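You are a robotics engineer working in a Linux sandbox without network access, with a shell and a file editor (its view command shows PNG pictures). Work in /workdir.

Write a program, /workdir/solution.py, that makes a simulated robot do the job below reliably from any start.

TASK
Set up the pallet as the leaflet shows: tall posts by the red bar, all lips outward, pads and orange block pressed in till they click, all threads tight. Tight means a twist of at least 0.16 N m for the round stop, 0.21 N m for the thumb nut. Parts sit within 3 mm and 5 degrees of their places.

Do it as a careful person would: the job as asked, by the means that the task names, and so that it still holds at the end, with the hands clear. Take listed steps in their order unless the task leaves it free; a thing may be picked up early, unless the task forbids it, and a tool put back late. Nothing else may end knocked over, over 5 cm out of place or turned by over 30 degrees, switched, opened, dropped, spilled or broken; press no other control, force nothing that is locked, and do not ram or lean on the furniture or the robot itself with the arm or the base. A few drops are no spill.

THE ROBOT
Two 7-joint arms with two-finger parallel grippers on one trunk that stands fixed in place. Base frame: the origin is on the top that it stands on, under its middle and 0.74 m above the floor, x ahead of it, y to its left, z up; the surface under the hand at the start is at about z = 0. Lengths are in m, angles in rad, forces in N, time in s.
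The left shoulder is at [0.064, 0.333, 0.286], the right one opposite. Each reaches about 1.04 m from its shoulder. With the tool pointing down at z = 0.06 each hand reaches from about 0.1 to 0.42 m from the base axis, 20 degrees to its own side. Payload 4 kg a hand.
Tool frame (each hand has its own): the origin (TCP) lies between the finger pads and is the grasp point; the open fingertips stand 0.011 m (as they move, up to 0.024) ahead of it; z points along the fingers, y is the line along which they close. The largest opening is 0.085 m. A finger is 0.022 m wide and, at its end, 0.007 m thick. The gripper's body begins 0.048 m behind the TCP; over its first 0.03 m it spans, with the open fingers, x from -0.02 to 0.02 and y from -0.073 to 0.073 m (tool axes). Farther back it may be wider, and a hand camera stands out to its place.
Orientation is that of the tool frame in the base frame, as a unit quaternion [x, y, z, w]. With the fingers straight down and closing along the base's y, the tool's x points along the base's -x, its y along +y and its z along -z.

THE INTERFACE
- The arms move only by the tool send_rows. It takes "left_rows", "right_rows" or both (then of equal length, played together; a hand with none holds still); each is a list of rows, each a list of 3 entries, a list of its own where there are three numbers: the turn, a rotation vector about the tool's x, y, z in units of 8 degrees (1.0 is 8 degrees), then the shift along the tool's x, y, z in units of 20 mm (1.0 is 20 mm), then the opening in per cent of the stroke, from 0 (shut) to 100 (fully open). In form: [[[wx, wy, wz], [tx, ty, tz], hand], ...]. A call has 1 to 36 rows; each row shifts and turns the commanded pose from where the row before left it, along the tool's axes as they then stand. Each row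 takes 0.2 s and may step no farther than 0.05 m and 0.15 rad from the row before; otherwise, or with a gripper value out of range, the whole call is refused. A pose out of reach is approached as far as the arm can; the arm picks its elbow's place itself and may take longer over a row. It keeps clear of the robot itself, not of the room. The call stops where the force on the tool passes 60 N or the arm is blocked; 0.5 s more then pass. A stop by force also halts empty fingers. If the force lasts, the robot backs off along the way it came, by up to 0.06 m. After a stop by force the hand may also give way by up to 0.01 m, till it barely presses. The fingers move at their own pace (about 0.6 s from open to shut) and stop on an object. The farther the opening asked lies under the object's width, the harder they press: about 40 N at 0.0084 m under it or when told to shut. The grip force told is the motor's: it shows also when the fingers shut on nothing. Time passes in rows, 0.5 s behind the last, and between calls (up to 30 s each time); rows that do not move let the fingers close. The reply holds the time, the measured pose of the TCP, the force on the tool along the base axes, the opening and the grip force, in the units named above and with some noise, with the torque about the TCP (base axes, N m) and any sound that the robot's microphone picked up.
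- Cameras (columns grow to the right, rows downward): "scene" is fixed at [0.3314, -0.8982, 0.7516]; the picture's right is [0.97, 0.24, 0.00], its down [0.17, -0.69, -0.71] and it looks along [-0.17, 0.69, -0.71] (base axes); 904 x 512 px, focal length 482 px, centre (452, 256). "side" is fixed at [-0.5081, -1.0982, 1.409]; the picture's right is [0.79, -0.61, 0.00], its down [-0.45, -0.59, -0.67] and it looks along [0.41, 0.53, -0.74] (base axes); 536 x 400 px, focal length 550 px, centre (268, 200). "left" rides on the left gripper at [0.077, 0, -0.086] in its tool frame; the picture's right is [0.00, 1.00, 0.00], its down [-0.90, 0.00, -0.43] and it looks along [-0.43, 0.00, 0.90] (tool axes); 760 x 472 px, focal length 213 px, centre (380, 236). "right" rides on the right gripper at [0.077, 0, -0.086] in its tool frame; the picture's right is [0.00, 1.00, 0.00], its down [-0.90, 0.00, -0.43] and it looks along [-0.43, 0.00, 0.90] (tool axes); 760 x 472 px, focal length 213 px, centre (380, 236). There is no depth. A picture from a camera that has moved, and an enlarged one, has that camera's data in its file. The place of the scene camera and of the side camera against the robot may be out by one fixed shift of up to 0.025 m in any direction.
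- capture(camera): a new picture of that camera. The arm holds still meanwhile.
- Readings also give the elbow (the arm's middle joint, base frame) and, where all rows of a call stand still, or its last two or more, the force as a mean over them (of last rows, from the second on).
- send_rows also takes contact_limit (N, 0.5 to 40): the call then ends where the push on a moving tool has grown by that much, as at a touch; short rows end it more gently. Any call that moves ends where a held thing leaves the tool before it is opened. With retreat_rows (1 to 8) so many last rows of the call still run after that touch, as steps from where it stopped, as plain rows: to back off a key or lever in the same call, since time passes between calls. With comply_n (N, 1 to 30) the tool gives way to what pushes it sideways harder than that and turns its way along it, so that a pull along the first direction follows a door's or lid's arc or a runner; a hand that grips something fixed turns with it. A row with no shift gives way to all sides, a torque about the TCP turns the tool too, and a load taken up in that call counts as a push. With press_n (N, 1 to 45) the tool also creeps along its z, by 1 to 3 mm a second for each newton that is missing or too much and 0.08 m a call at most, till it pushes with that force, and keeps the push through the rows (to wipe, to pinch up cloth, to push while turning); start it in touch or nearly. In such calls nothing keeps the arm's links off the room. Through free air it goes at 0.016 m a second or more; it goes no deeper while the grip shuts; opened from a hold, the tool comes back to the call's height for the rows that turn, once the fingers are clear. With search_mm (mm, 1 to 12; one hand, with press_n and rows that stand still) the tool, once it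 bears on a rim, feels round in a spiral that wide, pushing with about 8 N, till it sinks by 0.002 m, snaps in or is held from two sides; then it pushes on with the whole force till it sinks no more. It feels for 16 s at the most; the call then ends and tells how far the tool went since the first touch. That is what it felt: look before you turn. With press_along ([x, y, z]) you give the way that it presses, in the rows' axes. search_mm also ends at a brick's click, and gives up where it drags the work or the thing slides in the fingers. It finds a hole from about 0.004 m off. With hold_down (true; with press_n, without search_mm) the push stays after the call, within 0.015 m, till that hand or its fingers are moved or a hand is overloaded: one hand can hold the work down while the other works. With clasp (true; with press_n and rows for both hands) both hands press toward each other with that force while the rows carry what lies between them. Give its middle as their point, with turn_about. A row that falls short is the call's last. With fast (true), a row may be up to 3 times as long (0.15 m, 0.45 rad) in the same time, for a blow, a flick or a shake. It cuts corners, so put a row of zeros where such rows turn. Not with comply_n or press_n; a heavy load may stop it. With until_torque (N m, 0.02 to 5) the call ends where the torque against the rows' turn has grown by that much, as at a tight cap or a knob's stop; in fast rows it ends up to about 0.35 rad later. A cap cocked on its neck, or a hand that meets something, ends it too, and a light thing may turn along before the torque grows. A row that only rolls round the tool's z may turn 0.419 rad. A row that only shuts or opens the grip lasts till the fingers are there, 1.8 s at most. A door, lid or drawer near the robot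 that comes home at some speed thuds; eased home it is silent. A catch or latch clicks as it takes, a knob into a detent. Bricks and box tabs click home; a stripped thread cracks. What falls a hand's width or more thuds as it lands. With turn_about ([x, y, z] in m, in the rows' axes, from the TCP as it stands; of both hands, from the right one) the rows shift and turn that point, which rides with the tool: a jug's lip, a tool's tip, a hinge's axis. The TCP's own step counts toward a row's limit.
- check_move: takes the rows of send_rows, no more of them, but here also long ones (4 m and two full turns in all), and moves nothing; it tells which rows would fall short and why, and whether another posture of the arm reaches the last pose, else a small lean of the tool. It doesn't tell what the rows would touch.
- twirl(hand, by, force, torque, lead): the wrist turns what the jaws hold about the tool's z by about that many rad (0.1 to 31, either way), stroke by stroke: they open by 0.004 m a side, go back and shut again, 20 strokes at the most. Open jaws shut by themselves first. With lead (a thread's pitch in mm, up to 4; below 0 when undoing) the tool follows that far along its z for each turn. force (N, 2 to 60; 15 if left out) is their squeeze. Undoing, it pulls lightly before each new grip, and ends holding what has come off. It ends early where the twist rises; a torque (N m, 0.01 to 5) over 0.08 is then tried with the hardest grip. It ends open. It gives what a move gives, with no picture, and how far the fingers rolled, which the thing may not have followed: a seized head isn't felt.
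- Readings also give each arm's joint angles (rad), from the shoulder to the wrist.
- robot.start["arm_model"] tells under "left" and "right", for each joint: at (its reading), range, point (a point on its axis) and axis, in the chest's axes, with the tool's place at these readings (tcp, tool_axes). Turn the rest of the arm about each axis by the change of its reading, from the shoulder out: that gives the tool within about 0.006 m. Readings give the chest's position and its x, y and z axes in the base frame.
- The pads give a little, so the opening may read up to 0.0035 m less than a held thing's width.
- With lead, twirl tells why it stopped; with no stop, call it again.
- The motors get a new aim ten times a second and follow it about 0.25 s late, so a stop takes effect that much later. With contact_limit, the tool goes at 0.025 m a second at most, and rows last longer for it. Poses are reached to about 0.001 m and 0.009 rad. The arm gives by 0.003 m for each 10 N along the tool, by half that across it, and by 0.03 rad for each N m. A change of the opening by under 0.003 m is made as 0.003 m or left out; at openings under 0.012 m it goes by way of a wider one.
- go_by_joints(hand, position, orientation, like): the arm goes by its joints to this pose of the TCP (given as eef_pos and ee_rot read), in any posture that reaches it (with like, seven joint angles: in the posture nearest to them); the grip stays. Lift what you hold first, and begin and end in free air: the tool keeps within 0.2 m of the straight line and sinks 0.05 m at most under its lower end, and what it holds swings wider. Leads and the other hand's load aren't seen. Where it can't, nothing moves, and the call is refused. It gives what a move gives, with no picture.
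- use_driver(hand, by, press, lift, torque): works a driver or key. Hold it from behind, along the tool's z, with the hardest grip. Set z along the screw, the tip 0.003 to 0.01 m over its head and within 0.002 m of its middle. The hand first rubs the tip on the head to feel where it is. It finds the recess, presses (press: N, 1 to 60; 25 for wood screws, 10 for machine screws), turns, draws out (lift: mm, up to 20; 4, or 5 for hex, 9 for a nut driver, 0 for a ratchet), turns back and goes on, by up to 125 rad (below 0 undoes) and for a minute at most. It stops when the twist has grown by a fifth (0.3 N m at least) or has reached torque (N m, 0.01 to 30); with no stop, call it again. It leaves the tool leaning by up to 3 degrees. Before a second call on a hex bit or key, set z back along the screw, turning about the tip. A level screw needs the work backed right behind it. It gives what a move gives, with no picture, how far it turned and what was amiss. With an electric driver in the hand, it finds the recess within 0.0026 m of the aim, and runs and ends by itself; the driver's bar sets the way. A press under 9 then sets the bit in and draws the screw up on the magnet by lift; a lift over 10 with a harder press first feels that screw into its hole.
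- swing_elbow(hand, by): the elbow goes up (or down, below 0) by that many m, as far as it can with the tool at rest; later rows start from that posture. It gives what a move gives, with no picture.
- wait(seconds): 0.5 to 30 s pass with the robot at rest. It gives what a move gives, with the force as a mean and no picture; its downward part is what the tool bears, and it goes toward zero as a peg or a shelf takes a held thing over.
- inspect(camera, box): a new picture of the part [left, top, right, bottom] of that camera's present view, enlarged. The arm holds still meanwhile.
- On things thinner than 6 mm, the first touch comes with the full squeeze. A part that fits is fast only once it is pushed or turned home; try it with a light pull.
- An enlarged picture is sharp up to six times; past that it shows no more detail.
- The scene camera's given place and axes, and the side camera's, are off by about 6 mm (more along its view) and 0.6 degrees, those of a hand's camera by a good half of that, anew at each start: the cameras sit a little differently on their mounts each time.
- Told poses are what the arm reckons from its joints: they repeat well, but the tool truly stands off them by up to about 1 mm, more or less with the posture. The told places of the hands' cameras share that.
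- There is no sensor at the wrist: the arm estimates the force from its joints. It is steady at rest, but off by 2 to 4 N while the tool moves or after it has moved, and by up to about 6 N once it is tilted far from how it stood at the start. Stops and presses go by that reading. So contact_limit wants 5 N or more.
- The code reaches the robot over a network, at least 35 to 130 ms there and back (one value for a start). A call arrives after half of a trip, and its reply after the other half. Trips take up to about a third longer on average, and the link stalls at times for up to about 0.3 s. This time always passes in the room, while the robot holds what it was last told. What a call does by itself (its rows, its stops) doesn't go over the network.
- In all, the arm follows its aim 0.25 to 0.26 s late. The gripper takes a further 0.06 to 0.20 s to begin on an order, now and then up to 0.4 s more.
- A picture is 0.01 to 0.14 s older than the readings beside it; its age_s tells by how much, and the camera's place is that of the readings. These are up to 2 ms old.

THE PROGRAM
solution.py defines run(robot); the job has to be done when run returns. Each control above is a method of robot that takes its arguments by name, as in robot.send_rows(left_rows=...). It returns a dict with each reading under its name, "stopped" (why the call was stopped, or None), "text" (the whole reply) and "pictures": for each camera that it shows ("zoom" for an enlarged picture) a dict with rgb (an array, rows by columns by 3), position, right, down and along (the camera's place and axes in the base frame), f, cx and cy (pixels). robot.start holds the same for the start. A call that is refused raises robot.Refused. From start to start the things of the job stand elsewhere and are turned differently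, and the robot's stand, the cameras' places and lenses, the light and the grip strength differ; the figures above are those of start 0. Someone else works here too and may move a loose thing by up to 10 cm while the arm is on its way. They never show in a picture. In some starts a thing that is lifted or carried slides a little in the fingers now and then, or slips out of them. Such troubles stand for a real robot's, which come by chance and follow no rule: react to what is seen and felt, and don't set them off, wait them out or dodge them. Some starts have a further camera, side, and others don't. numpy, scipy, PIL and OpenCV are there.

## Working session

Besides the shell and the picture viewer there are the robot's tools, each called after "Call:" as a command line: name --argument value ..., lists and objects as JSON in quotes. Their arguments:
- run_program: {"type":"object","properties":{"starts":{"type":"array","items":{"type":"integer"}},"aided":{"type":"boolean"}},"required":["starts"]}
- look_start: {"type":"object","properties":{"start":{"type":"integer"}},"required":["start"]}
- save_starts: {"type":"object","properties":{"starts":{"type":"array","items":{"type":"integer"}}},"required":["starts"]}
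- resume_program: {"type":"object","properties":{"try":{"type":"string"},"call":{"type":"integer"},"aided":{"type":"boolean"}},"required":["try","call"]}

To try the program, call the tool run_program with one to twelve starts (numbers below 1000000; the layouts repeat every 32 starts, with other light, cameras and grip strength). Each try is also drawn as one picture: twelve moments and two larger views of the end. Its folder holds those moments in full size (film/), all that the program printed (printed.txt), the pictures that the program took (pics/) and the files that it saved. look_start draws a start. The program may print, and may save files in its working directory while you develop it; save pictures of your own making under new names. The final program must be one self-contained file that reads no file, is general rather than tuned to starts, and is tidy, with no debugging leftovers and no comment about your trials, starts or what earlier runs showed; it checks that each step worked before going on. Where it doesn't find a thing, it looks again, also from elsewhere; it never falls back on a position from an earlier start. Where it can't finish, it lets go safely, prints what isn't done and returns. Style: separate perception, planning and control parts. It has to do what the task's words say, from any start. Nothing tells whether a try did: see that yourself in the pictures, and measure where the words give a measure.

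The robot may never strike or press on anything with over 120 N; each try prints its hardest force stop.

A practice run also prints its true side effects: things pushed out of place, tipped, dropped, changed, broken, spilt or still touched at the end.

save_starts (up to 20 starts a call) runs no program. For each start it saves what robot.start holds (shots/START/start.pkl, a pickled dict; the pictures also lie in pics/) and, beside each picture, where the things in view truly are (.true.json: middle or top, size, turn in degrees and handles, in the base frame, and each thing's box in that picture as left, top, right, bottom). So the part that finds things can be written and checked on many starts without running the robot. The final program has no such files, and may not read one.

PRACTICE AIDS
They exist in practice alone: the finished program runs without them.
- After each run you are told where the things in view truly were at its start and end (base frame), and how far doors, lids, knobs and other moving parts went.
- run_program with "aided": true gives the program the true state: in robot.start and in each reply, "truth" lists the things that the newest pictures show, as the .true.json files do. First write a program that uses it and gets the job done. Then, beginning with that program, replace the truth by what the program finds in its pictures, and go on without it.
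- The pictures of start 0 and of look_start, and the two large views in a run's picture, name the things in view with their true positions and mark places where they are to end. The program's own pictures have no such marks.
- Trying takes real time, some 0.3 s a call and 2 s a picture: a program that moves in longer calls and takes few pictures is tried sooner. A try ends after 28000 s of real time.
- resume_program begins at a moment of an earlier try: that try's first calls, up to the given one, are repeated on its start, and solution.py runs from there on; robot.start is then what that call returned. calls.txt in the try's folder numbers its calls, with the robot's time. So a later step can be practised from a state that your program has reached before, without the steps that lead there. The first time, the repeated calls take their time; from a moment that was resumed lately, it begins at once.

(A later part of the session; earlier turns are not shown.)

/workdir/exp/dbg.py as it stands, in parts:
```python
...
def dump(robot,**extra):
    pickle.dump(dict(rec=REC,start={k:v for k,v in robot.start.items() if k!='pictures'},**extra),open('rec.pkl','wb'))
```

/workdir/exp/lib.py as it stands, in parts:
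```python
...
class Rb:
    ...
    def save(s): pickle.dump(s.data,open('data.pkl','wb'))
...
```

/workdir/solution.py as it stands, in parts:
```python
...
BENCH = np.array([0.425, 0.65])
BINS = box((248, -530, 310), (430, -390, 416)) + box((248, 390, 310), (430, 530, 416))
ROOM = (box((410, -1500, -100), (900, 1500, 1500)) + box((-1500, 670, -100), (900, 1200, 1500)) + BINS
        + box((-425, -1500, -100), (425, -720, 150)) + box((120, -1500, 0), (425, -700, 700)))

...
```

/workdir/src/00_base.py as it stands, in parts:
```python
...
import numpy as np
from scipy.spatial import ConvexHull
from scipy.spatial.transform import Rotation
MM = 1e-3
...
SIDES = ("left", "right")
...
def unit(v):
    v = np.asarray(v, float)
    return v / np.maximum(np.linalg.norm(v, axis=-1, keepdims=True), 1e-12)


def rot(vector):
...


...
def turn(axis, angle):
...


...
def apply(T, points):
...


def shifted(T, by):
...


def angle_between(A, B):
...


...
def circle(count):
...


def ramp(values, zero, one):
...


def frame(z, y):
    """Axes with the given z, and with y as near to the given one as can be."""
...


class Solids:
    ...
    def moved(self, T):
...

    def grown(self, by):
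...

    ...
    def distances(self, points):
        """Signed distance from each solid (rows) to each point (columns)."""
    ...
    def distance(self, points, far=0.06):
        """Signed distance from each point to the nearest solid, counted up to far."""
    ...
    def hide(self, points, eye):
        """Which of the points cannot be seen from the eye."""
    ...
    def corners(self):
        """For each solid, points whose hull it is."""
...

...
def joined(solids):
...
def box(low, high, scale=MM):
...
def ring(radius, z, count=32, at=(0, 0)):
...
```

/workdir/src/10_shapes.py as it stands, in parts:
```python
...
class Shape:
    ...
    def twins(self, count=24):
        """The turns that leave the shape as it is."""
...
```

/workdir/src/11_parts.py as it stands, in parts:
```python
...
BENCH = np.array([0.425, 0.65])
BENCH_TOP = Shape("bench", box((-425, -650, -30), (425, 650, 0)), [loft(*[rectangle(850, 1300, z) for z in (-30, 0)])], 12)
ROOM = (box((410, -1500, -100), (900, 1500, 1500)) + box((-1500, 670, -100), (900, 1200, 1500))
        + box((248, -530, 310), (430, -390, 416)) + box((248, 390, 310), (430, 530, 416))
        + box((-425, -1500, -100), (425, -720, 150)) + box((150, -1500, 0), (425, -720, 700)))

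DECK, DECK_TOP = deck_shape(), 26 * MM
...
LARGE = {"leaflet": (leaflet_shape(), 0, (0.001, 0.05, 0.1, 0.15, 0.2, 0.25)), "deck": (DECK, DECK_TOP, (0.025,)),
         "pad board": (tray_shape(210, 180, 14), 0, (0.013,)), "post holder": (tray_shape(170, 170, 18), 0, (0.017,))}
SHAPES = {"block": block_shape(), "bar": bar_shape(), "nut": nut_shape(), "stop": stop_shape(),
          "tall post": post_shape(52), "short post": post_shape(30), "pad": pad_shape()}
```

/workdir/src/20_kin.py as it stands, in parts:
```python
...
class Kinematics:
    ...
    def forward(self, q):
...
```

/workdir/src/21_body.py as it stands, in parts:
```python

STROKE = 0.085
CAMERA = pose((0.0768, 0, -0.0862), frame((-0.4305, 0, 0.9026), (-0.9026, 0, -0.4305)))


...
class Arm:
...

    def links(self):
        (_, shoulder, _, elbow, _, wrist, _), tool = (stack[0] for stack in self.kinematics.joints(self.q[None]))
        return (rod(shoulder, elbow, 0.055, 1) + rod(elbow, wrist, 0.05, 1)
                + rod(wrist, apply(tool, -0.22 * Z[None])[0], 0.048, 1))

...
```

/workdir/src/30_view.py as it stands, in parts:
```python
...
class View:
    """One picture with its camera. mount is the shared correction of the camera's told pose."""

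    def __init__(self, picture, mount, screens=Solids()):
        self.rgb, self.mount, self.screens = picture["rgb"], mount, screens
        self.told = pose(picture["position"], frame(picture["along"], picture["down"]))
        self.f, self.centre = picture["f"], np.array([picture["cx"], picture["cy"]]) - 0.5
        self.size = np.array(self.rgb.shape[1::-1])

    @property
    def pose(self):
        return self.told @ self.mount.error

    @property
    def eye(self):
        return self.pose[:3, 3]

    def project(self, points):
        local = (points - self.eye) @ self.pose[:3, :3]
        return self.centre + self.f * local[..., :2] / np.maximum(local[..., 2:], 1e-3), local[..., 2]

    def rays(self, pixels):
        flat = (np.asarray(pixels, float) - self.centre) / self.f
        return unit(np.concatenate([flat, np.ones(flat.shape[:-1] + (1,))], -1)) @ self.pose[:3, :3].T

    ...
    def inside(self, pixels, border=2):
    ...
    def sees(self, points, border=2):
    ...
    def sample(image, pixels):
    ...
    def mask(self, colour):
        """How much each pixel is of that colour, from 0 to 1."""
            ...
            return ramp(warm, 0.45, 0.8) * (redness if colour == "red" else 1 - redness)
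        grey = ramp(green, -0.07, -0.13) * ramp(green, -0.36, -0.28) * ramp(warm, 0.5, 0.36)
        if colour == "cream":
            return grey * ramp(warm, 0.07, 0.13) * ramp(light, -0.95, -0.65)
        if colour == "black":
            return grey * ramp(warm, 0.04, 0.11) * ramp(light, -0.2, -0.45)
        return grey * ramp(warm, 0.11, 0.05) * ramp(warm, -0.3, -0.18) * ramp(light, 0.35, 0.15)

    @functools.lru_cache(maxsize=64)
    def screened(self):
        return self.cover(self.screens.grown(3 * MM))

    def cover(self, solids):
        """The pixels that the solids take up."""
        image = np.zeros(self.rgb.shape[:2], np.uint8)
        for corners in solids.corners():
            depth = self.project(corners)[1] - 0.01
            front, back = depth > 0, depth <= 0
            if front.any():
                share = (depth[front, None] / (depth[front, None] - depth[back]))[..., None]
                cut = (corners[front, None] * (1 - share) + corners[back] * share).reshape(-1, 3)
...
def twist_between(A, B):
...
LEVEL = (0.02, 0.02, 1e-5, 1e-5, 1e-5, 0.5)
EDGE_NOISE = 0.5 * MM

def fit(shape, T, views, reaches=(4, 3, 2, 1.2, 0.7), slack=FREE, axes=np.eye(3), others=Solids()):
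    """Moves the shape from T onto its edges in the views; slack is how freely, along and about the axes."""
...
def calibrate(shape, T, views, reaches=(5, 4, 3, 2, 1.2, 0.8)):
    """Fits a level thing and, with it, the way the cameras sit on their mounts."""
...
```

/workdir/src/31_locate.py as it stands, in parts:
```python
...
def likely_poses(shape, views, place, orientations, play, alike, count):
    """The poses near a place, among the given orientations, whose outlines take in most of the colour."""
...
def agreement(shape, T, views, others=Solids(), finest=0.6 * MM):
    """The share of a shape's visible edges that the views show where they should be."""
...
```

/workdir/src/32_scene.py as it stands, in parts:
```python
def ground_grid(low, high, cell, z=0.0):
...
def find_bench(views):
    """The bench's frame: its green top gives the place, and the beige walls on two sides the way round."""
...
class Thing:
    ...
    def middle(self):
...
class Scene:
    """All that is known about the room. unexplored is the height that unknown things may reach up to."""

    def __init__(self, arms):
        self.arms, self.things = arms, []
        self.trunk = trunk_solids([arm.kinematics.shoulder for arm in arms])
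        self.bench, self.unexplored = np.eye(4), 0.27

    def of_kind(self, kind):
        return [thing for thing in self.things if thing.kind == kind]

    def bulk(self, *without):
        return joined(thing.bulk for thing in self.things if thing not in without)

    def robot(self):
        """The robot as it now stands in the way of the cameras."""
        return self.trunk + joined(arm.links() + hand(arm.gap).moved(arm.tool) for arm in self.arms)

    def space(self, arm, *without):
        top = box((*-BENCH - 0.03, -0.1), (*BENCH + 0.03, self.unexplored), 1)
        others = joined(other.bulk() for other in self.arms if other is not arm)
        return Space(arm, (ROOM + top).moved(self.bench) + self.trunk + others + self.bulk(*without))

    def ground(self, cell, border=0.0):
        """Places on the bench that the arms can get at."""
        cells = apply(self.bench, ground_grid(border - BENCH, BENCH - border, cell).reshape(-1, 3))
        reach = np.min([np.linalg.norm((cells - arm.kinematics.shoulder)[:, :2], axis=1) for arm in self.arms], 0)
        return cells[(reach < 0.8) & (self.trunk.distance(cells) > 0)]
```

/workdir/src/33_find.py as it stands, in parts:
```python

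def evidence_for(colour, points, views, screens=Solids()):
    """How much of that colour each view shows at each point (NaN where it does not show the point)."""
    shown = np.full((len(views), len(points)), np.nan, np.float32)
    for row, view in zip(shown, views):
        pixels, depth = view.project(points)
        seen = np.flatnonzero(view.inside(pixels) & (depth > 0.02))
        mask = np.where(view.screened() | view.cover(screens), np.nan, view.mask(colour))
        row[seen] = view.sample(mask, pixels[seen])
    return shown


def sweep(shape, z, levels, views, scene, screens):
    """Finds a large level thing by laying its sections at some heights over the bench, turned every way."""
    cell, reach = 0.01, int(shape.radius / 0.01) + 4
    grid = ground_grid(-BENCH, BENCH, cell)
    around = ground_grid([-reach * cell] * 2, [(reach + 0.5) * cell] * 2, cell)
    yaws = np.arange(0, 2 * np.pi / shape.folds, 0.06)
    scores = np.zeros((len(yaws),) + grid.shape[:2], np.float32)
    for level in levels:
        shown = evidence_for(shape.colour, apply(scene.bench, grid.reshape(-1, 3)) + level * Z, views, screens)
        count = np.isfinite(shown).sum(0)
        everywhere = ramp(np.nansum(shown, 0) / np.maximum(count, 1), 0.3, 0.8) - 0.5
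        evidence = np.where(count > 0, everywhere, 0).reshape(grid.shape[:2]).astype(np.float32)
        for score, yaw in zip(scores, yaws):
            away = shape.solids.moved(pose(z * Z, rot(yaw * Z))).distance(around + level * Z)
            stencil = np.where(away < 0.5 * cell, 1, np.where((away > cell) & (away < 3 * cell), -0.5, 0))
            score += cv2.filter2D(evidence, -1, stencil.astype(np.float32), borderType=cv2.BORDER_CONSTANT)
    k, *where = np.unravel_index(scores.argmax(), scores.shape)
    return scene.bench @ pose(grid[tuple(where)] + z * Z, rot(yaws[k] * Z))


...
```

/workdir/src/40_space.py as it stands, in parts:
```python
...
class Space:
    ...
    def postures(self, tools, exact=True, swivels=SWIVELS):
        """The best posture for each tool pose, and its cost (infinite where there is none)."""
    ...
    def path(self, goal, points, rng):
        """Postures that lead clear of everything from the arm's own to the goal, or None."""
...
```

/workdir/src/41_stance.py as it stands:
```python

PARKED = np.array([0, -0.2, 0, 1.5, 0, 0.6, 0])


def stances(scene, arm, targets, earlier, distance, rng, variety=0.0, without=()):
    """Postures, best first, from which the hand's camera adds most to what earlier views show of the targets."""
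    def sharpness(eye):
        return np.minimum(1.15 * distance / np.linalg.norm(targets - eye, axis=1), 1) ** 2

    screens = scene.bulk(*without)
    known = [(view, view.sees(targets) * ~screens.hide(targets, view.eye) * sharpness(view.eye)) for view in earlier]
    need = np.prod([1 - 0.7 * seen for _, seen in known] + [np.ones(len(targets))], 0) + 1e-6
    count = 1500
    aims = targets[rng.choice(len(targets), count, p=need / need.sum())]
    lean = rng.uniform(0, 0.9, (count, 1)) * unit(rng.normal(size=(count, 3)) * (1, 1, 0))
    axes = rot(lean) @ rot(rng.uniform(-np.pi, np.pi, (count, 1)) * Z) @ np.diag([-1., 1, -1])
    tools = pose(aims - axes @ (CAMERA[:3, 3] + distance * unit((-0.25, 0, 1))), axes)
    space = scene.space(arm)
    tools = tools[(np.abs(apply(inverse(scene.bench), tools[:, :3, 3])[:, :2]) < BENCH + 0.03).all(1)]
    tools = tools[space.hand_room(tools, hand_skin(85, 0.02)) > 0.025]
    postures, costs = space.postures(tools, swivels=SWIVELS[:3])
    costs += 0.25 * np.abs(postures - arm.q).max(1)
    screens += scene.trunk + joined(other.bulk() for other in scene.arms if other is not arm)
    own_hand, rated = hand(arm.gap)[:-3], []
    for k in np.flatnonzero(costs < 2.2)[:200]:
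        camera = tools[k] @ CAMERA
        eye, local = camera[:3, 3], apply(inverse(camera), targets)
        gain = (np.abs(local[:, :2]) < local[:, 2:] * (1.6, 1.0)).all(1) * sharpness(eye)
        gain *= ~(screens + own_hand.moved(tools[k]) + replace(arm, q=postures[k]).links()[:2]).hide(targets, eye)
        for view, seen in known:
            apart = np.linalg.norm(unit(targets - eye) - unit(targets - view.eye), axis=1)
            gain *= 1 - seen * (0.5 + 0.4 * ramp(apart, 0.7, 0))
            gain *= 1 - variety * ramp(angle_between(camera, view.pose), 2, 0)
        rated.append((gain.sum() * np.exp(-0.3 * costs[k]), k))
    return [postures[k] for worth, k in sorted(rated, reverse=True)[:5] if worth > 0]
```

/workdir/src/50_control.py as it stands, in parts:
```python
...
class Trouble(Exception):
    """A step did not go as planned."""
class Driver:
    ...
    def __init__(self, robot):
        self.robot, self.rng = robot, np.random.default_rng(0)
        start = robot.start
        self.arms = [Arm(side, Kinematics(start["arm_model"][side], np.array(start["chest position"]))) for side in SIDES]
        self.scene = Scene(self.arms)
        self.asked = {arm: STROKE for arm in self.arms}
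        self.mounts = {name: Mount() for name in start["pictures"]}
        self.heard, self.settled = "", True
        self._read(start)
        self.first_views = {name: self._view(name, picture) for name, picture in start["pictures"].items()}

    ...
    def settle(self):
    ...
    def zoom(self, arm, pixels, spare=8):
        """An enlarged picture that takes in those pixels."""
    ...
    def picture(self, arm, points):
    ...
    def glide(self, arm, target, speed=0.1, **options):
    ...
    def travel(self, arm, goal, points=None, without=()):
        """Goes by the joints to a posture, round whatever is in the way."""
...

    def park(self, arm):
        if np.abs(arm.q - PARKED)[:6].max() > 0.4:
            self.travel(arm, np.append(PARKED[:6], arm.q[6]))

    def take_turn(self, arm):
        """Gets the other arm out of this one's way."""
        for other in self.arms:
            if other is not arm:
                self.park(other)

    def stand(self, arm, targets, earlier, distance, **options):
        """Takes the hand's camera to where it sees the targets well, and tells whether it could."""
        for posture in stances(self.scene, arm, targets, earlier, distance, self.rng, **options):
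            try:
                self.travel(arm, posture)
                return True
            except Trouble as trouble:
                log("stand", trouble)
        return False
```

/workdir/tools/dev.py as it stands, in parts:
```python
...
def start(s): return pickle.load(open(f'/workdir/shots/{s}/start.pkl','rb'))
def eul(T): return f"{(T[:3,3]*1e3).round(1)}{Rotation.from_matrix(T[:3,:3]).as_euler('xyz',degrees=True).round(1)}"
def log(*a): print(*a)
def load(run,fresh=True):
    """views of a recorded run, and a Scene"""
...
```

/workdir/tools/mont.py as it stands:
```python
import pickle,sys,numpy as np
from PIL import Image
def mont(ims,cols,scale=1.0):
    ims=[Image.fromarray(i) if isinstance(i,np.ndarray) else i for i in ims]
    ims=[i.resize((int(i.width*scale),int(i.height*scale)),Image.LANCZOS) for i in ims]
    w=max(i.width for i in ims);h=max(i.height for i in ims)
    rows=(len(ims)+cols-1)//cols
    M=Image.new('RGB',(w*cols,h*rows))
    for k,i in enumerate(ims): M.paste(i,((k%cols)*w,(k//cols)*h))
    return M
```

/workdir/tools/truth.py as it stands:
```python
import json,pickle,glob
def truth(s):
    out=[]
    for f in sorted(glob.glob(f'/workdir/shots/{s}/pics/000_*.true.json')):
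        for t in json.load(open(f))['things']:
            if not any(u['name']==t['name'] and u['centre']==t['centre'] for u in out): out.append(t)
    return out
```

```bash
cd /workdir && python3 - <<'E'
p='/workdir/src/33_find.py'; s=open(p).read()
a=s.index('def sweep')
s=s[:a]+'''def sweep(shape, z, levels, views, scene):
    """Finds a large level thing by laying its sections at some heights over the bench, turned every way."""
    cell, reach = 0.01, int(shape.radius / 0.01) + 4
    grid = ground_grid(-BENCH, BENCH, cell)
    around = ground_grid([-reach * cell] * 2, [(reach + 0.5) * cell] * 2, cell)
    yaws = np.arange(0, 2 * np.pi / shape.folds, 0.06)
    scores = np.zeros((len(yaws),) + grid.shape[:2], np.float32)
    for level in levels:
        points = apply(scene.bench, grid.reshape(-1, 3)) + level * Z
        share, count = colour_share(shape.colour, points, views, scene)
        evidence = np.where(count > 0, ramp(share, 0.3, 0.8) - 0.5, 0)
        evidence[scene.bulk().distance(points) < cell] = -0.5
        for score, yaw in zip(scores, yaws):
            away = shape.solids.moved(pose(z * Z, rot(yaw * Z))).distance(around + level * Z)
            stencil = np.where(away < 0.5 * cell, 1, np.where((away > cell) & (away < 3 * cell), -0.5, 0))
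            score += cv2.filter2D(evidence.reshape(score.shape), -1, stencil, borderType=cv2.BORDER_CONSTANT)
    k, *where = np.unravel_index(scores.argmax(), scores.shape)
    return scene.bench @ pose(grid[tuple(where)] + z * Z, rot(yaws[k] * Z))


def find_large(kind, views, scene):
    """The likeliest pose of the leaflet, the deck or a tray."""
    shape, z, levels = LARGE[kind]
    T = sweep(shape, z, levels, views, scene)
    starts = [T, T @ turn(Z, np.pi)] if shape.folds == 1 else [T]
    if kind == "leaflet":
        starts = [max(starts, key=lambda start: start[:3, 1] @ scene.bench[:3, 0])]
    views = [view for view in views if view.sees(apply(T, shape.points[::5])).mean() > 0.1]
    others = scene.screens()
    fits = [fit(shape, start, views, (20, 12, 8, 5, 3), LEVEL, others=others) for start in starts]
    return max((Thing(kind, shape, T, agreement(shape, T, views, others, 3 * MM)) for T in fits), key=by_score)


def by_score(thing):
    return thing.score


@dataclass(eq=False)
class Spot:
    """A place where something of a colour seems to lie, and the close views of it."""
    colour: str
    place: np.ndarray
    views: list = field(default_factory=list)


def find_spots(colour, ground, views, scene, count):
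    """The largest lumps of a colour over the ground that no known thing accounts for."""
    shape = min((shape for shape in SHAPES.values() if shape.colour == colour), key=lambda shape: shape.radius)
    points = (ground[:, None] + np.arange(0.005, 0.04 + shape.radius, 0.008)[:, None] * Z).reshape(-1, 3)
    share, seen = colour_share(colour, points, views, scene)
    weights = ramp(share * seen / (seen + 0.6), 0.42, 0.65)
    points, weights = points[weights > 0], weights[weights > 0]
    weights[(scene.bulk() + scene.trunk).distance(points) < 6 * MM] = 0
    points, weights = points[weights > 0], weights[weights > 0]
    spots = []
    while len(spots) < count and len(points):
        near = cKDTree(points).query_ball_point(points, min(shape.radius + 4 * MM, 0.055))
        lump = max(near, key=lambda members: weights[members].sum())
        if weights[lump].sum() < 0.4 * (shape.radius / 0.01) ** 2:
            break
        spots.append(Spot(colour, np.average(points[lump], 0, weights[lump])))
        rest = np.linalg.norm((points - spots[-1].place)[:, :2], axis=1) > shape.radius + 6 * MM
        points, weights = points[rest], weights[rest]
    return spots


@functools.cache
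def all_ways_up(shape):
    """Orientations that cover every way in which a shape can lie."""
    ups = unit([up for up in itertools.product((0, 1, -1), repeat=3) if any(up)])
    kept = np.zeros((0, 4, 4))
    for up in sorted(ups, key=np.count_nonzero):
        for T in turn(Z, circle(20)) @ pose(axes=frame(up, np.eye(3)[np.abs(up).argmin()]).T):
            if not (angle_between((T @ shape.twins(48))[:, None], kept) < 0.2).any():
                kept = np.concatenate([kept, T[None]])
    return kept[:, :3, :3]


def at_rest(thing, views, scene):
    """Sets a part exactly level if it lies flat on the bench or on a tray."""
    shape, T = thing.shape, thing.pose
    up = T[2, :3] * (np.abs(T[2, :3]) > 0.7)
    if not shape.folds and abs(T[2, 2]) < 0.7:
        up = T[2, :3] * (1, 1, 0)
    if unit(up) @ T[2, :3] < np.cos(0.14):
        return thing
    R = rot(np.cross(T[:3, :3] @ unit(up), Z)) @ T[:3, :3]
    level = pose(thing.middle - R @ shape.middle, R)
    foot = apply(level, shape.corners)[:, 2].min()
    floor = min(FLOORS, key=lambda z: abs(z - foot))
    if abs(floor - foot) < 2 * MM:
        level = shifted(level, (floor - foot) * Z)
    others = scene.screens(thing)
    level = fit(shape, level, views, (1.5, 0.8), LEVEL, others=others)
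    score = agreement(shape, level, views, others, GRAIN)
    return replace(thing, pose=level, score=score) if score > thing.score - 0.07 else thing


def recognise(spot, kinds, scene):
    """Which of those kinds of part lies at a spot, and how."""
    alike = joined(thing.shape.solids.moved(thing.pose) for thing in scene.things if thing.shape.colour == spot.colour)
    others, found = scene.screens(), []
    for kind in kinds:
        shape = SHAPES[kind]
        play = min(0.006 + 0.35 * shape.radius, 0.022)
        for T in likely_poses(shape, spot.views[:4], spot.place, all_ways_up(shape), play, alike, 5):
            T = fit(shape, T, spot.views, np.array([4, 3, 2, 1.2]) * min(shape.radius / 0.02, 1.2), others=others)
            found.append(Thing(kind, shape, T, agreement(shape, T, spot.views, others, GRAIN)))
    best = max(found, key=by_score)
    shape, found = best.shape, []
    for flip in (np.eye(3), rot(np.pi * X), rot(np.pi * Y), rot(np.pi * Z)):
        T = best.pose @ pose(shape.middle - flip @ shape.middle, flip)
        T = fit(shape, T, spot.views, (2, 1.2, 0.7), others=others)
        found.append(replace(best, pose=T, score=agreement(shape, T, spot.views, others, GRAIN)))
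    log("   flips", [round(t.score, 2) for t in found])
    return at_rest(max(found, key=by_score), spot.views, scene)
'''
a=s.index('def evidence_for'); b=s.index('def sweep')
s=s[:a]+'''def colour_share(colour, points, views, scene):
    """In what share of the views that show each point it has that colour, and how many do show it."""
    total, count = np.zeros((2, len(points)))
    leaflet = joined(thing.bulk for thing in scene.of_kind("leaflet")).grown(8 * MM)
    for view in views:
        pixels, depth = view.project(points)
        seen = np.flatnonzero(view.inside(pixels) & (depth > 0.02))
        shown = view.sample(np.where(view.screened(), np.nan, view.mask(colour)), pixels[seen])
        clear = np.isfinite(shown)
        clear[clear] = ~leaflet.hide(points[seen[clear]], view.eye)
        total[seen[clear]] += shown[clear]
        count[seen[clear]] += 1
    return total / np.maximum(count, 1), count


'''+s[b:]
open(p,'w').write(s)
p='/workdir/src/32_scene.py'; s=open(p).read()
s=s.replace('''    def robot(self):''','''    def screens(self, *without):
        """What the things surely hide from view."""
        return joined(thing.shape.solids.moved(thing.pose) for thing in self.things if thing not in without).grown(-MM)

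    def robot(self):''')
s=s.replace("self.bench, self.unexplored = np.eye(4), 0.27","self.bench, self.doubt, self.unexplored = np.eye(4), 0.035, 0.27")
s=s.replace('''"""All that is known about the room. unexplored is the height that unknown things may reach up to."""''','''"""All that is known about the room.

    doubt is how far the bench may be off, and unexplored the height that unknown things may reach up to.
    """''')
s=s.replace("(ROOM + top).moved(self.bench)","(ROOM.grown(self.doubt) + top).moved(self.bench)")
open(p,'w').write(s)
p='/workdir/src/00_base.py'; s=open(p).read()
s=s.replace("import ConvexHull","import ConvexHull, cKDTree")
open(p,'w').write(s)
p='/workdir/src/11_parts.py'; s=open(p).read()
s+='''COUNTS = {"block": 1, "bar": 1, "nut": 2, "stop": 1, "tall post": 2, "short post": 2, "pad": 4}
FLOORS = np.array([0, 6, 14, 18]) * MM
'''
open(p,'w').write(s)
p='/workdir/src/30_view.py'; s=open(p).read()
s=s.replace("EDGE_NOISE = 0.5 * MM","EDGE_NOISE, GRAIN = 0.5 * MM, 0.7 * MM")
open(p,'w').write(s)

p='/workdir/src/41_stance.py'; s=open(p).read()
s=s.replace('''    return [postures[k] for worth, k in sorted(rated, reverse=True)[:5] if worth > 0]''','''    return [(worth, arm, postures[k]) for worth, k in sorted(rated, reverse=True)[:5] if worth > 0]''')
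s=s.replace('"""Postures, best first, from which the hand\'s camera adds most to what earlier views show of the targets."""','"""Postures, with their worth, from which the hand\'s camera adds most to what earlier views show of the targets."""')
s=s.replace("def stances(scene, arm, targets, earlier, distance, rng, variety=0.0, without=()):","def stances(scene, arm, targets, earlier, distance, rng, variety=0.0, without=()):")
s=s.replace("screens = scene.bulk(*without)","screens = scene.screens(*without)")
s=s.replace("space = scene.space(arm)\n","space = scene.space(arm, parked=True)\n")
s=s.replace("screens += scene.trunk + joined(other.bulk() for other in scene.arms if other is not arm)","screens += scene.trunk + joined(other.parked().links() for other in scene.arms if other is not arm)")
s=s.replace("PARKED = np.array([0, -0.2, 0, 1.5, 0, 0.6, 0])\n\n\n","")
open(p,'w').write(s)
p='/workdir/src/21_body.py'; s=open(p).read()
s=s.replace("STROKE = 0.085\n","STROKE = 0.085\nPARKED = np.array([0, -0.2, 0, 1.5, 0, 0.6])\n")
s=s.replace('''    def links(self):''','''    def parked(self):
        """The arm as it stands when it keeps out of the way."""
        q = np.append(PARKED, self.q[6])
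        return replace(self, q=q, tool=self.kinematics.forward(q[None])[0])

    def links(self):''')
open(p,'w').write(s)
p='/workdir/src/32_scene.py'; s=open(p).read()
s=s.replace("def space(self, arm, *without):","def space(self, arm, *without, parked=False):")
s=s.replace("others = joined(other.bulk() for other in self.arms if other is not arm)","others = joined((other.parked() if parked else other).bulk() for other in self.arms if other is not arm)")
open(p,'w').write(s)

p='/workdir/src/50_control.py'; s=open(p).read()
a=s.index('    def park(self')
s=s[:a]+'''    def take_turn(self, arm):
        """Gets the other arm out of this one's way."""
        for other in self.arms:
            if other is not arm and np.abs(other.q[:6] - PARKED).max() > 0.3:
                self.travel(other, other.parked().q)
        self.working = arm

    def stand(self, arms, targets, earlier, distance, **options):
        """Takes the camera of one of the arms to where it sees the targets well, and tells which."""
        choices = [choice for arm in arms for choice in stances(self.scene, arm, targets, earlier, distance, self.rng, **options)]
        for _, arm, posture in sorted(choices, key=lambda choice: -choice[0] * (1.6 if choice[1] is self.working else 1)):
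            try:
                self.take_turn(arm)
                self.travel(arm, posture)
                self.settle()
                return arm
            except Trouble as trouble:
                log("stand", trouble)
        raise Trouble("no place to look from")
'''
s=s.replace('self.heard, self.settled = "", True','self.heard, self.settled, self.working = "", True, None')
open(p,'w').write(s)
E
cat > src/51_survey.py <<'E'


class Lookout:
    """Finds the things on the bench with the hands' cameras, and keeps the scene true."""

    def __init__(self, driver):
        self.driver, self.scene = driver, driver.scene

    def survey(self):
        """Finds the room, the large things and then every part."""
        driver, scene = self.driver, self.scene
        scene.bench = find_bench(list(driver.first_views.values()))
        for arm in driver.arms:
            driver.glide(arm, shifted(arm.tool, max(scene.unexplored + 0.05 - arm.tool[2, 3], 0) * Z))
        ground, views = scene.ground(0.05, 0.04), []
        for arm in driver.arms:
            self._overlook([arm], ground, views, 3)
        scene.bench, scene.doubt = fit(BENCH_TOP, scene.bench, views, (40, 25, 15, 8), LEVEL), 0.01
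        self._add_large(["leaflet"], views)
        self._add_large(["deck"], views)
        scene.unexplored = 0.1
        self._calibrate(views)
        self._add_large(["pad board", "post holder"], views)
        self.complete(scene.ground(0.005, 0.01), views)

    def _overlook(self, arms, ground, views, count, distance=0.5):
        """Adds views of the ground from some places, each in enlarged quarters."""
        for _ in range(count):
            arm = self.driver.stand(arms, ground, views, distance)
            size = self.driver.first_views[arm.side].size
            pixels = self.driver.pixels(arm, ground)
            pixels = pixels[((pixels > 0) & (pixels < size)).all(1)]
            quarters = (pixels > size / 2) @ (1, 2) * (np.ptp(pixels, axis=0) > 0.55 * size).any()
            views += [self.driver.zoom(arm, pixels[quarters == k], 25) for k in range(4) if (quarters == k).sum() > 4]

    def _add_large(self, kinds, views):
        for _ in range(4):
            while kinds:
                thing = max((find_large(kind, views, self.scene) for kind in kinds), key=lambda t: t.score * t.shape.radius)
                log("large", thing.kind, round(thing.score, 2), eul(thing.pose))
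                if thing.score < 0.36:
                    break
                self.scene.things.append(thing)
                kinds.remove(thing.kind)
            if not kinds:
                return
            self._overlook(self.driver.arms, thing.corners[::4] * (1, 1, 0), views, 1)
            self._overlook(self.driver.arms, self.scene.ground(0.05, 0.04), views, 1)
        raise Trouble(f"the {kinds[0]} was not found")

    def _calibrate(self, views):
        """Learns how each hand's camera sits, from the deck as it looks from several sides."""
        deck, close = self.scene.deck, []
        targets = apply(deck.pose, DECK.points[DECK.points[:, 2] > -MM][::12]) + MM * Z
        for arm in sorted(self.driver.arms, key=lambda arm: arm is not self.driver.working):
            own = []
            for _ in range(4):
                self.driver.stand([arm], targets, own, 0.26, variety=0.7)
                own.append(self.driver.picture(arm, deck.corners))
            close += own
        deck.pose = calibrate(DECK, deck.pose, close)
        views += close
        log("calibrated", eul(deck.pose), agreement(DECK, deck.pose, close).round(2),
            [(twist_between(np.eye(4), self.driver.mounts[side].error) * 1e3).round(1) for side in SIDES])

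    def complete(self, ground, views):
        """Finds the parts that are missing from the scene: on that ground, then anywhere."""
        scene = self.scene
        scene.unexplored = 0.1
        for attempt in range(6):
            missing = scene.missing()
            colours = [SHAPES[kind].colour for kind in missing]
            spots = [spot for colour in dict.fromkeys(colours)
                     for spot in find_spots(colour, ground, views, scene, colours.count(colour) + attempt)]
            log("spots", [(s.colour, (s.place * 1e3).round().astype(int).tolist()) for s in spots])
            self._study(spots)
            for spot in spots:
                self._identify(spot)
                views += spot.views
            if not scene.missing():
                scene.unexplored = 0
                return
            if attempt:
                ground = scene.ground(0.005, 0.01)
            self._overlook(self.driver.arms, ground[::len(ground) // 300 + 1], views, 2, 0.4)
        raise Trouble(f"not found: {', '.join(scene.missing())}")

    def _study(self, spots):
        """Takes close views of each spot from several sides."""
        for _ in range(4 + len(spots)):
            wanted = [spot for spot in spots if len(spot.views) < 3]
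            if not wanted:
                break
            earlier = [view for spot in wanted for view in spot.views]
            arm = self.driver.stand(self.driver.arms, np.array([spot.place for spot in wanted]), earlier, 0.3)
            eye = (arm.tool @ CAMERA)[:3, 3]
            screens = self.scene.screens() + self.scene.robot()
            screens = screens[screens.distances(eye[None])[:, 0] > 0.008]
            for spot in spots:
                size = max(shape.radius for shape in SHAPES.values() if shape.colour == spot.colour)
                around = spot.place + np.concatenate([ring(size, 0, 8), [size * Z, 0 * Z]])
                pixels = self.driver.pixels(arm, around)
                if (len(spot.views) < 5 and np.linalg.norm(spot.place - eye) < 0.42 and screens.hide(around, eye).mean() < 0.35
                        and self.driver.first_views[arm.side].inside(pixels).mean() > 0.7):
                    spot.views.append(self.driver.zoom(arm, pixels))

    def _identify(self, spot):
        kinds = [kind for kind in dict.fromkeys(self.scene.missing()) if SHAPES[kind].colour == spot.colour]
        if kinds and len(spot.views) >= 2:
            thing = recognise(spot, kinds, self.scene)
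            log("found", thing.kind, round(thing.score, 2), eul(thing.pose), [v.number for v in spot.views])
            if thing.score > 0.5 and self.scene.bulk().distance(thing.middle[None])[0] > 0:
                self.scene.things.append(thing)
E
python3 - <<'E'
p='/workdir/src/32_scene.py'; s=open(p).read()
s=s.replace('''    def bulk(self, *without):''','''    @property
    def deck(self):
        return self.of_kind("deck")[0]

    def missing(self):
        return [kind for kind, count in COUNTS.items() for _ in range(count - len(self.of_kind(kind)))]

    def bulk(self, *without):''')
open(p,'w').write(s)
E
cat > /tmp/a.py <<'E'
exec(open('/workdir/tools/dev.py').read())
from truth import truth
COL={'tall post':'cream','short post':'cream','round stop':'cream','end bar':'red','rest pad':'blue','data block':'orange','thumb nut':'black'}
for run in sorted(glob.glob('runs/01[12]_*')):
    s=int(run.split('start')[1]); views,sc,d=load(run[5:]); tr=truth(s)
    sc.bench=find_bench(views[:4] if views[3].camera=='side' else views[:3]); b0=sc.bench
    vs=[v for v in views if v.camera in SIDES and v.number>3]
    sc.bench=fit(BENCH_TOP,sc.bench,vs,(40,25,15,8),LEVEL)
    out=[]
    for kinds in (['leaflet'],['deck'],['pad board','post holder']):
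      while kinds:
        th=max((find_large(kind,vs,sc) for kind in kinds),key=lambda t:t.score*t.shape.radius); sc.things.append(th); kinds.remove(th.kind)
        t=[x for x in tr if x['name']=={'deck':'pallet deck'}.get(th.kind,th.kind)]
        out.append((th.kind,round(float(th.score),2),(np.linalg.norm(th.pose[:2,3]-t[0]['centre'][:2])*1e3).round().item() if t else (th.pose[:2,3]*1e3).round().tolist()))
    print(s,out); t0=time.time(); out=[]
    for col,n in (('blue',4),('red',1),('orange',1),('black',2),('cream',5)):
        sp=find_spots(col,sc.ground(0.005,0.01),vs,sc,n+2)
        P=np.array([x['centre'] for x in tr if COL.get(x['name'])==col])
        out.append((col,[int(np.linalg.norm(P-q.place,axis=1).min()*1e3) for q in sp]))
    print('    ',out,round(time.time()-t0,1))
E
PYTHONPATH=$PYTHONPATH:tools python3 /tmp/a.py
```

```text
11 [('leaflet', 0.71, [592.0, -203.0]), ('deck', 0.83, 1.0), ('pad board', 0.72, [300.0, -481.0]), ('post holder', 0.72, [270.0, 126.0])]
     [('blue', [514, 613, 579, 561, 538, 526]), ('red', [5]), ('orange', [6, 46, 137]), ('black', [269, 267, 276, 258]), ('cream', [232, 282, 175, 149, 155, 75, 5])] 16.4
17 [('leaflet', 0.64, 4.0), ('deck', 0.48, 6.0), ('pad board', 0.54, [294.0, -503.0]), ('post holder', 0.47, [300.0, 82.0])]
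     [('blue', [3, 10, 2, 4, 40]), ('red', [14]), ('orange', [7, 478, 521]), ('black', [558, 652, 546, 454]), ('cream', [145, 4, 204, 142, 164, 253, 129])] 14.4
23 [('leaflet', 0.61, [-118.0, -300.0]), ('deck', 0.47, 2.0), ('pad board', 0.58, 2.0), ('post holder', 0.51, 3.0)]
     [('blue', [638, 661, 672, 626, 693, 641]), ('red', [15]), ('orange', [9, 62]), ('black', [442, 473, 423, 5]), ('cream', [335, 401, 352, 226, 208, 226, 236])] 21.8
19 [('leaflet', 0.59, 6.0), ('deck', 0.46, 7.0), ('pad board', 0.52, [293.0, -406.0]), ('post holder', 0.49, [313.0, 176.0])]
     [('blue', [811, 10, 836, 3, 10, 8]), ('red', [15]), ('orange', [6, 476, 1022]), ('black', [234, 255, 234, 234]), ('cream', [308, 256, 170, 243, 301, 190, 256])] 11.6
24 [('leaflet', 0.63, 2.0), ('deck', 0.65, 6.0), ('pad board', 0.57, [303.0, -386.0]), ('post holder', 0.5, [290.0, 199.0])]
     [('blue', [3, 1, 1, 2]), ('red', [22]), ('orange', [1001, 447, 947]), ('black', [422, 407, 452, 425]), ('cream', [325, 165, 356, 265, 94, 269, 146])] 14.3
28 [('leaflet', 0.7, [-140.0, -316.0]), ('deck', 0.52, 4.0), ('pad board', 0.54, 3.0), ('post holder', 0.57, 2.0)]
     [('blue', [430, 450, 465, 412, 446, 465]), ('red', [9]), ('orange', [14]), ('black', [315, 281, 6, 8]), ('cream', [361, 348, 281, 298, 219, 313, 230])] 17.3
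29 [('leaflet', 0.61, 1.0), ('deck', 0.68, 2.0), ('pad board', 0.65, [288.0, -356.0]), ('post holder', 0.62, [290.0, 241.0])]
     [('blue', [5, 2, 3, 9, 40, 38]), ('red', [25]), ('orange', [857, 7, 837]), ('black', [347, 311, 487, 282]), ('cream', [322, 181, 81, 235, 154, 4, 374])] 14.7
30 [('leaflet', 0.62, 3.0), ('deck', 0.78, 2.0), ('pad board', 0.63, [239.0, -357.0]), ('post holder', 0.61, [285.0, 284.0])]
     [('blue', [4, 6, 5, 6, 37, 39]), ('red', [9]), ('orange', [393, 18, 374]), ('black', [567, 565, 575, 6]), ('cream', [347, 191, 213, 158, 249, 187, 17])] 11.7
4 [('leaflet', 0.58, 3.0), ('deck', 0.74, 4.0), ('pad board', 0.54, 5.0), ('post holder', 0.73, [237.0, 446.0])]
     [('blue', [8, 5, 4, 9, 29, 38]), ('red', [19]), ('orange', [11, 944, 473]), ('black', [8, 6, 535, 660]), ('cream', [331, 391, 312, 228, 298, 187, 266])] 13.6
5 [('leaflet', 0.59, [595.0, 139.0]), ('deck', 0.84, 2.0), ('pad board', 0.8, [332.0, -235.0]), ('post holder', 0.83, 1.0)]
     [('blue', [337, 367, 398, 366, 391, 424]), ('red', [15]), ('orange', [15, 483, 440]), ('black', [566, 575, 533, 568]), ('cream', [246, 179, 296, 206, 317, 204, 263])] 14.3
9 [('leaflet', 0.55, 6.0), ('deck', 0.58, 4.0), ('post holder', 0.43, [285.0, 396.0]), ('pad board', 0.46, [297.0, -210.0])]
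     [('blue', [12, 13, 12, 11]), ('red', [8]), ('orange', [399, 905, 976]), ('black', [243, 240, 254, 337]), ('cream', [215, 317, 269, 184, 188, 260, 11])] 14.5
```

```bash
cd /workdir && python3 - <<'E'
p='/workdir/src/33_find.py'; s=open(p).read()
a=s.index('def colour_share'); b=s.index('def find_large')
s=s[:a]+'''def colour_shares(colours, points, views, scene, anywhere=False):
    """In what share of the views that show a point before the bench it has each colour, and how many do."""
    totals, count = np.zeros((len(colours), len(points)), np.float32), np.zeros(len(points), np.float32)
    screens = (BINS.moved(scene.bench) + joined(thing.bulk for thing in scene.of_kind("leaflet"))).grown(8 * MM)
    top = box((*0.015 - BENCH, -MM), (*BENCH - 0.015, 0), 1).moved(scene.bench)
    for view in views:
        pixels, depth = view.project(points)
        seen = np.flatnonzero(view.inside(pixels) & (depth > 0.02))
        columns, rows = np.round(pixels[seen]).astype(int).T
        clear = ((view.cover(top) | anywhere) & ~view.cover(screens + view.screens.grown(4 * MM)))[rows, columns]
        count[seen[clear]] += 1
        for total, colour in zip(totals, colours):
            total[seen[clear]] += view.mask(colour)[rows[clear], columns[clear]]
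    return totals / np.maximum(count, 1), count


def sweep(shape, z, levels, views, scene):
    """Finds a large level thing by laying its sections at some heights over the bench, turned every way."""
    cell, reach = 0.01, int(shape.radius / 0.01) + 4
    grid = ground_grid(-BENCH, BENCH, cell)
    points = np.concatenate([apply(scene.bench, grid.reshape(-1, 3)) + level * Z for level in levels])
    (share,), count = colour_shares([shape.colour], points, views, scene, anywhere=True)
    evidence = np.where(count > 0, ramp(share, 0.3, 0.8) - 0.5, 0)
    evidence[scene.bulk().distance(points) < cell] = -0.5
    around = ground_grid([-reach * cell] * 2, [(reach + 0.5) * cell] * 2, cell)
    yaws = np.arange(0, 2 * np.pi / shape.folds, 0.06)
    scores = np.zeros((len(yaws),) + grid.shape[:2])
    for score, yaw in zip(scores, yaws):
        for level, layer in zip(levels, evidence.reshape((-1,) + score.shape)):
            away = shape.solids.moved(pose(z * Z, rot(yaw * Z))).distance(around + level * Z)
            stencil = np.where(away < 0.5 * cell, 1, np.where((away > cell) & (away < 3 * cell), -0.5, 0))
            score += cv2.filter2D(layer, -1, stencil, borderType=cv2.BORDER_CONSTANT)
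    k, *where = np.unravel_index(scores.argmax(), scores.shape)
    return scene.bench @ pose(grid[tuple(where)] + z * Z, rot(yaws[k] * Z))


'''+s[b:]
a=s.index('def find_spots'); b=s.index('@functools.cache\ndef all_ways_up')
s=s[:a]+'''def find_spots(kinds, ground, views, scene, spare):
    """The largest lumps of those parts' colours over the ground that no known thing accounts for."""
    colours = [SHAPES[kind].colour for kind in kinds]
    sizes = {SHAPES[kind].colour: SHAPES[kind].radius for kind in sorted(kinds, key=lambda kind: -SHAPES[kind].radius)}
    points = (ground[:, None] + np.arange(0.005, 0.07, 0.008)[:, None] * Z).reshape(-1, 3)
    shares, seen = colour_shares(list(sizes), points, views, scene)
    spots = []
    for (colour, size), share in zip(sizes.items(), shares):
        weights = ramp(share * seen / (seen + 1), 0.45, 0.65) * (points[:, 2] < 0.02 + 1.3 * size)
        inner = np.flatnonzero(weights)
        inner = inner[(scene.bulk() + scene.trunk).distance(points[inner]) > (8 if colour == "cream" else 2) * MM]
        near = cKDTree(points[inner]).query_ball_point(points[inner], size + 3 * MM)
        left = weights[inner]
        for _ in range(colours.count(colour) + spare if len(inner) else 0):
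            lump = max(near, key=lambda members: left[members].sum())
            if left[lump].sum() < 0.4 * (size / 0.01) ** 2:
                break
            spots.append(Spot(colour, np.average(points[inner[lump]], 0, left[lump])))
            left = left * (np.linalg.norm((points[inner] - spots[-1].place)[:, :2], axis=1) > size + 8 * MM)
    return spots


'''+s[b:]
open(p,'w').write(s)
p='/workdir/src/30_view.py'; s=open(p).read()
s=s.replace('''    @functools.lru_cache(maxsize=64)
    def screened(self):
        return self.cover(self.screens.grown(3 * MM))

''','')
open(p,'w').write(s)
p='/workdir/src/11_parts.py'; s=open(p).read()
s=s.replace('''ROOM = (box((410, -1500, -100), (900, 1500, 1500)) + box((-1500, 670, -100), (900, 1200, 1500))
        + box((248, -530, 310), (430, -390, 416)) + box((248, 390, 310), (430, 530, 416))
''','''BINS = box((248, -530, 310), (430, -390, 416)) + box((248, 390, 310), (430, 530, 416))
ROOM = (box((410, -1500, -100), (900, 1500, 1500)) + box((-1500, 670, -100), (900, 1200, 1500)) + BINS
''')
open(p,'w').write(s)
p='/workdir/src/51_survey.py'; s=open(p).read()
a=s.index('            missing = scene.missing()'); b=s.index('            log("spots"')
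s=s[:a]+'            spots = find_spots(scene.missing(), ground, views, scene, attempt)\n'+s[b:]
open(p,'w').write(s)
E
cat > /tmp/a.py <<'E'
exec(open('/workdir/tools/dev.py').read())
from truth import truth
COL={'tall post':'cream','short post':'cream','round stop':'cream','end bar':'red','rest pad':'blue','data block':'orange','thumb nut':'black'}
for run in sorted(glob.glob('runs/01[12]_*')):
    s=int(run.split('start')[1]); views,sc,d=load(run[5:]); tr=truth(s)
    vs=[v for v in views if v.camera in SIDES and v.number>3]
    if os.path.exists(run+'/large.pkl'): sc.bench,L=pickle.load(open(run+'/large.pkl','rb')); sc.things=[Thing(k,LARGE[k][0],T) for k,T in L]
    else:
      sc.bench=find_bench(views[:4] if views[3].camera=='side' else views[:3]); b0=sc.bench
      sc.bench=fit(BENCH_TOP,sc.bench,vs,(40,25,15,8),LEVEL)
      for kinds in (['leaflet'],['deck'],['pad board','post holder']):
        while kinds:
          th=max((find_large(kind,vs,sc) for kind in kinds),key=lambda t:t.score*t.shape.radius); sc.things.append(th); kinds.remove(th.kind)
      print([round(float(t.score),2) for t in sc.things])
      pickle.dump((sc.bench,[(t.kind,t.pose) for t in sc.things]),open(run+'/large.pkl','wb'))
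    t0=time.time(); out=[]
    sp=find_spots(sc.missing(),sc.ground(0.005,0.01),vs,sc,1)
    for col in ('blue','red','orange','black','cream'):
        P=np.array([x['centre'] for x in tr if COL.get(x['name'])==col])
        out.append((col,[int(np.linalg.norm(P-q.place,axis=1).min()*1e3) for q in sp if q.colour==col]))
    print(s,out,round(time.time()-t0,1))
E
PYTHONPATH=$PYTHONPATH:tools python3 /tmp/a.py
```

```text
[0.71, 0.83, 0.72, 0.72]
11 [('blue', [1, 7, 7, 7]), ('red', [4]), ('orange', [5, 138]), ('black', [1, 348, 255]), ('cream', [106, 181, 7, 175, 124, 24])] 2.7
[0.64, 0.48, 0.54, 0.46]
17 [('blue', [9, 2, 3, 3]), ('red', [13]), ('orange', [7]), ('black', [7, 4, 125]), ('cream', [208, 135, 163, 11, 206, 10])] 2.7
[0.61, 0.47, 0.58, 0.51]
23 [('blue', [4, 8, 5, 3]), ('red', [13]), ('orange', [9]), ('black', [4, 5, 309]), ('cream', [334, 249, 313, 391, 10, 404])] 3.0
[0.59, 0.46, 0.52, 0.49]
19 [('blue', [12, 3, 10, 8]), ('red', [11]), ('orange', [5]), ('black', [12, 7, 431]), ('cream', [301, 182, 254, 227, 140, 254])] 2.4
[0.63, 0.65, 0.57, 0.5]
24 [('blue', [3, 1, 0, 2]), ('red', [14]), ('orange', [15]), ('black', [10, 3, 144]), ('cream', [142, 261, 216, 194, 262, 8])] 2.4
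[0.7, 0.52, 0.54, 0.57]
28 [('blue', [10, 7, 11, 6]), ('red', [7]), ('orange', [13]), ('black', [5, 8, 251]), ('cream', [313, 195, 273, 237, 245, 7])] 2.5
[0.61, 0.68, 0.65, 0.62]
29 [('blue', [2, 3, 3, 8]), ('red', [16]), ('orange', [5]), ('black', [4, 4, 344]), ('cream', [80, 210, 156, 0, 147, 267])] 2.4
[0.62, 0.78, 0.63, 0.61]
30 [('blue', [4, 12, 4, 5, 18]), ('red', [7]), ('orange', [13]), ('black', [6, 7, 205]), ('cream', [212, 155, 248, 209, 16, 4])] 2.4
[0.58, 0.74, 0.54, 0.73]
4 [('blue', [8, 4, 4, 8, 26]), ('red', [10]), ('orange', [6]), ('black', [10, 6, 369]), ('cream', [10, 300, 187, 228, 259, 12])] 2.5
[0.59, 0.84, 0.8, 0.83]
5 [('blue', [4, 3, 5, 8]), ('red', [14]), ('orange', [15]), ('black', [8, 4, 483]), ('cream', [169, 232, 322, 261, 5, 331])] 2.3
[0.55, 0.58, 0.43, 0.46]
9 [('blue', [13, 10, 7, 11]), ('red', [7]), ('orange', [16]), ('black', [13, 10, 222]), ('cream', [11, 191, 174, 257, 197, 231])] 2.4
```

```bash
cd /workdir && cat > /tmp/b.py <<'E'
exec(open('/workdir/tools/dev.py').read())
ims=[]
for run in ('runs/011_start23','runs/012_start19','runs/012_start24'):
    views,sc,d=load(run[5:]); vs=[v for v in views if v.camera in SIDES and v.number>3]
    sc.bench,L=pickle.load(open(run+'/large.pkl','rb')); sc.things=[Thing(k,LARGE[k][0],T) for k,T in L]
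    g=ground_grid(-BENCH,BENCH,0.005); P=apply(sc.bench,g.reshape(-1,3))
    sh,c=colour_shares(['cream'],P+0.02*Z,vs,sc)
    im=np.stack([sh[0]*255,sh[0]*255,c*30],-1).clip(0,255).astype(np.uint8).reshape(g.shape[:2]+(3,))[::-1,::-1]
    ims.append(cv2.resize(im,None,fx=2.9,fy=2.77))
for v in vs[:6]: ims.append((v.rgb*0.5+v.mask('cream')[...,None]*np.array([127,0,0])).astype(np.uint8))
mont(ims,3,0.8).save('view/a.png')
E
PYTHONPATH=$PYTHONPATH:tools python3 /tmp/b.py
```

```text
(no output)
```

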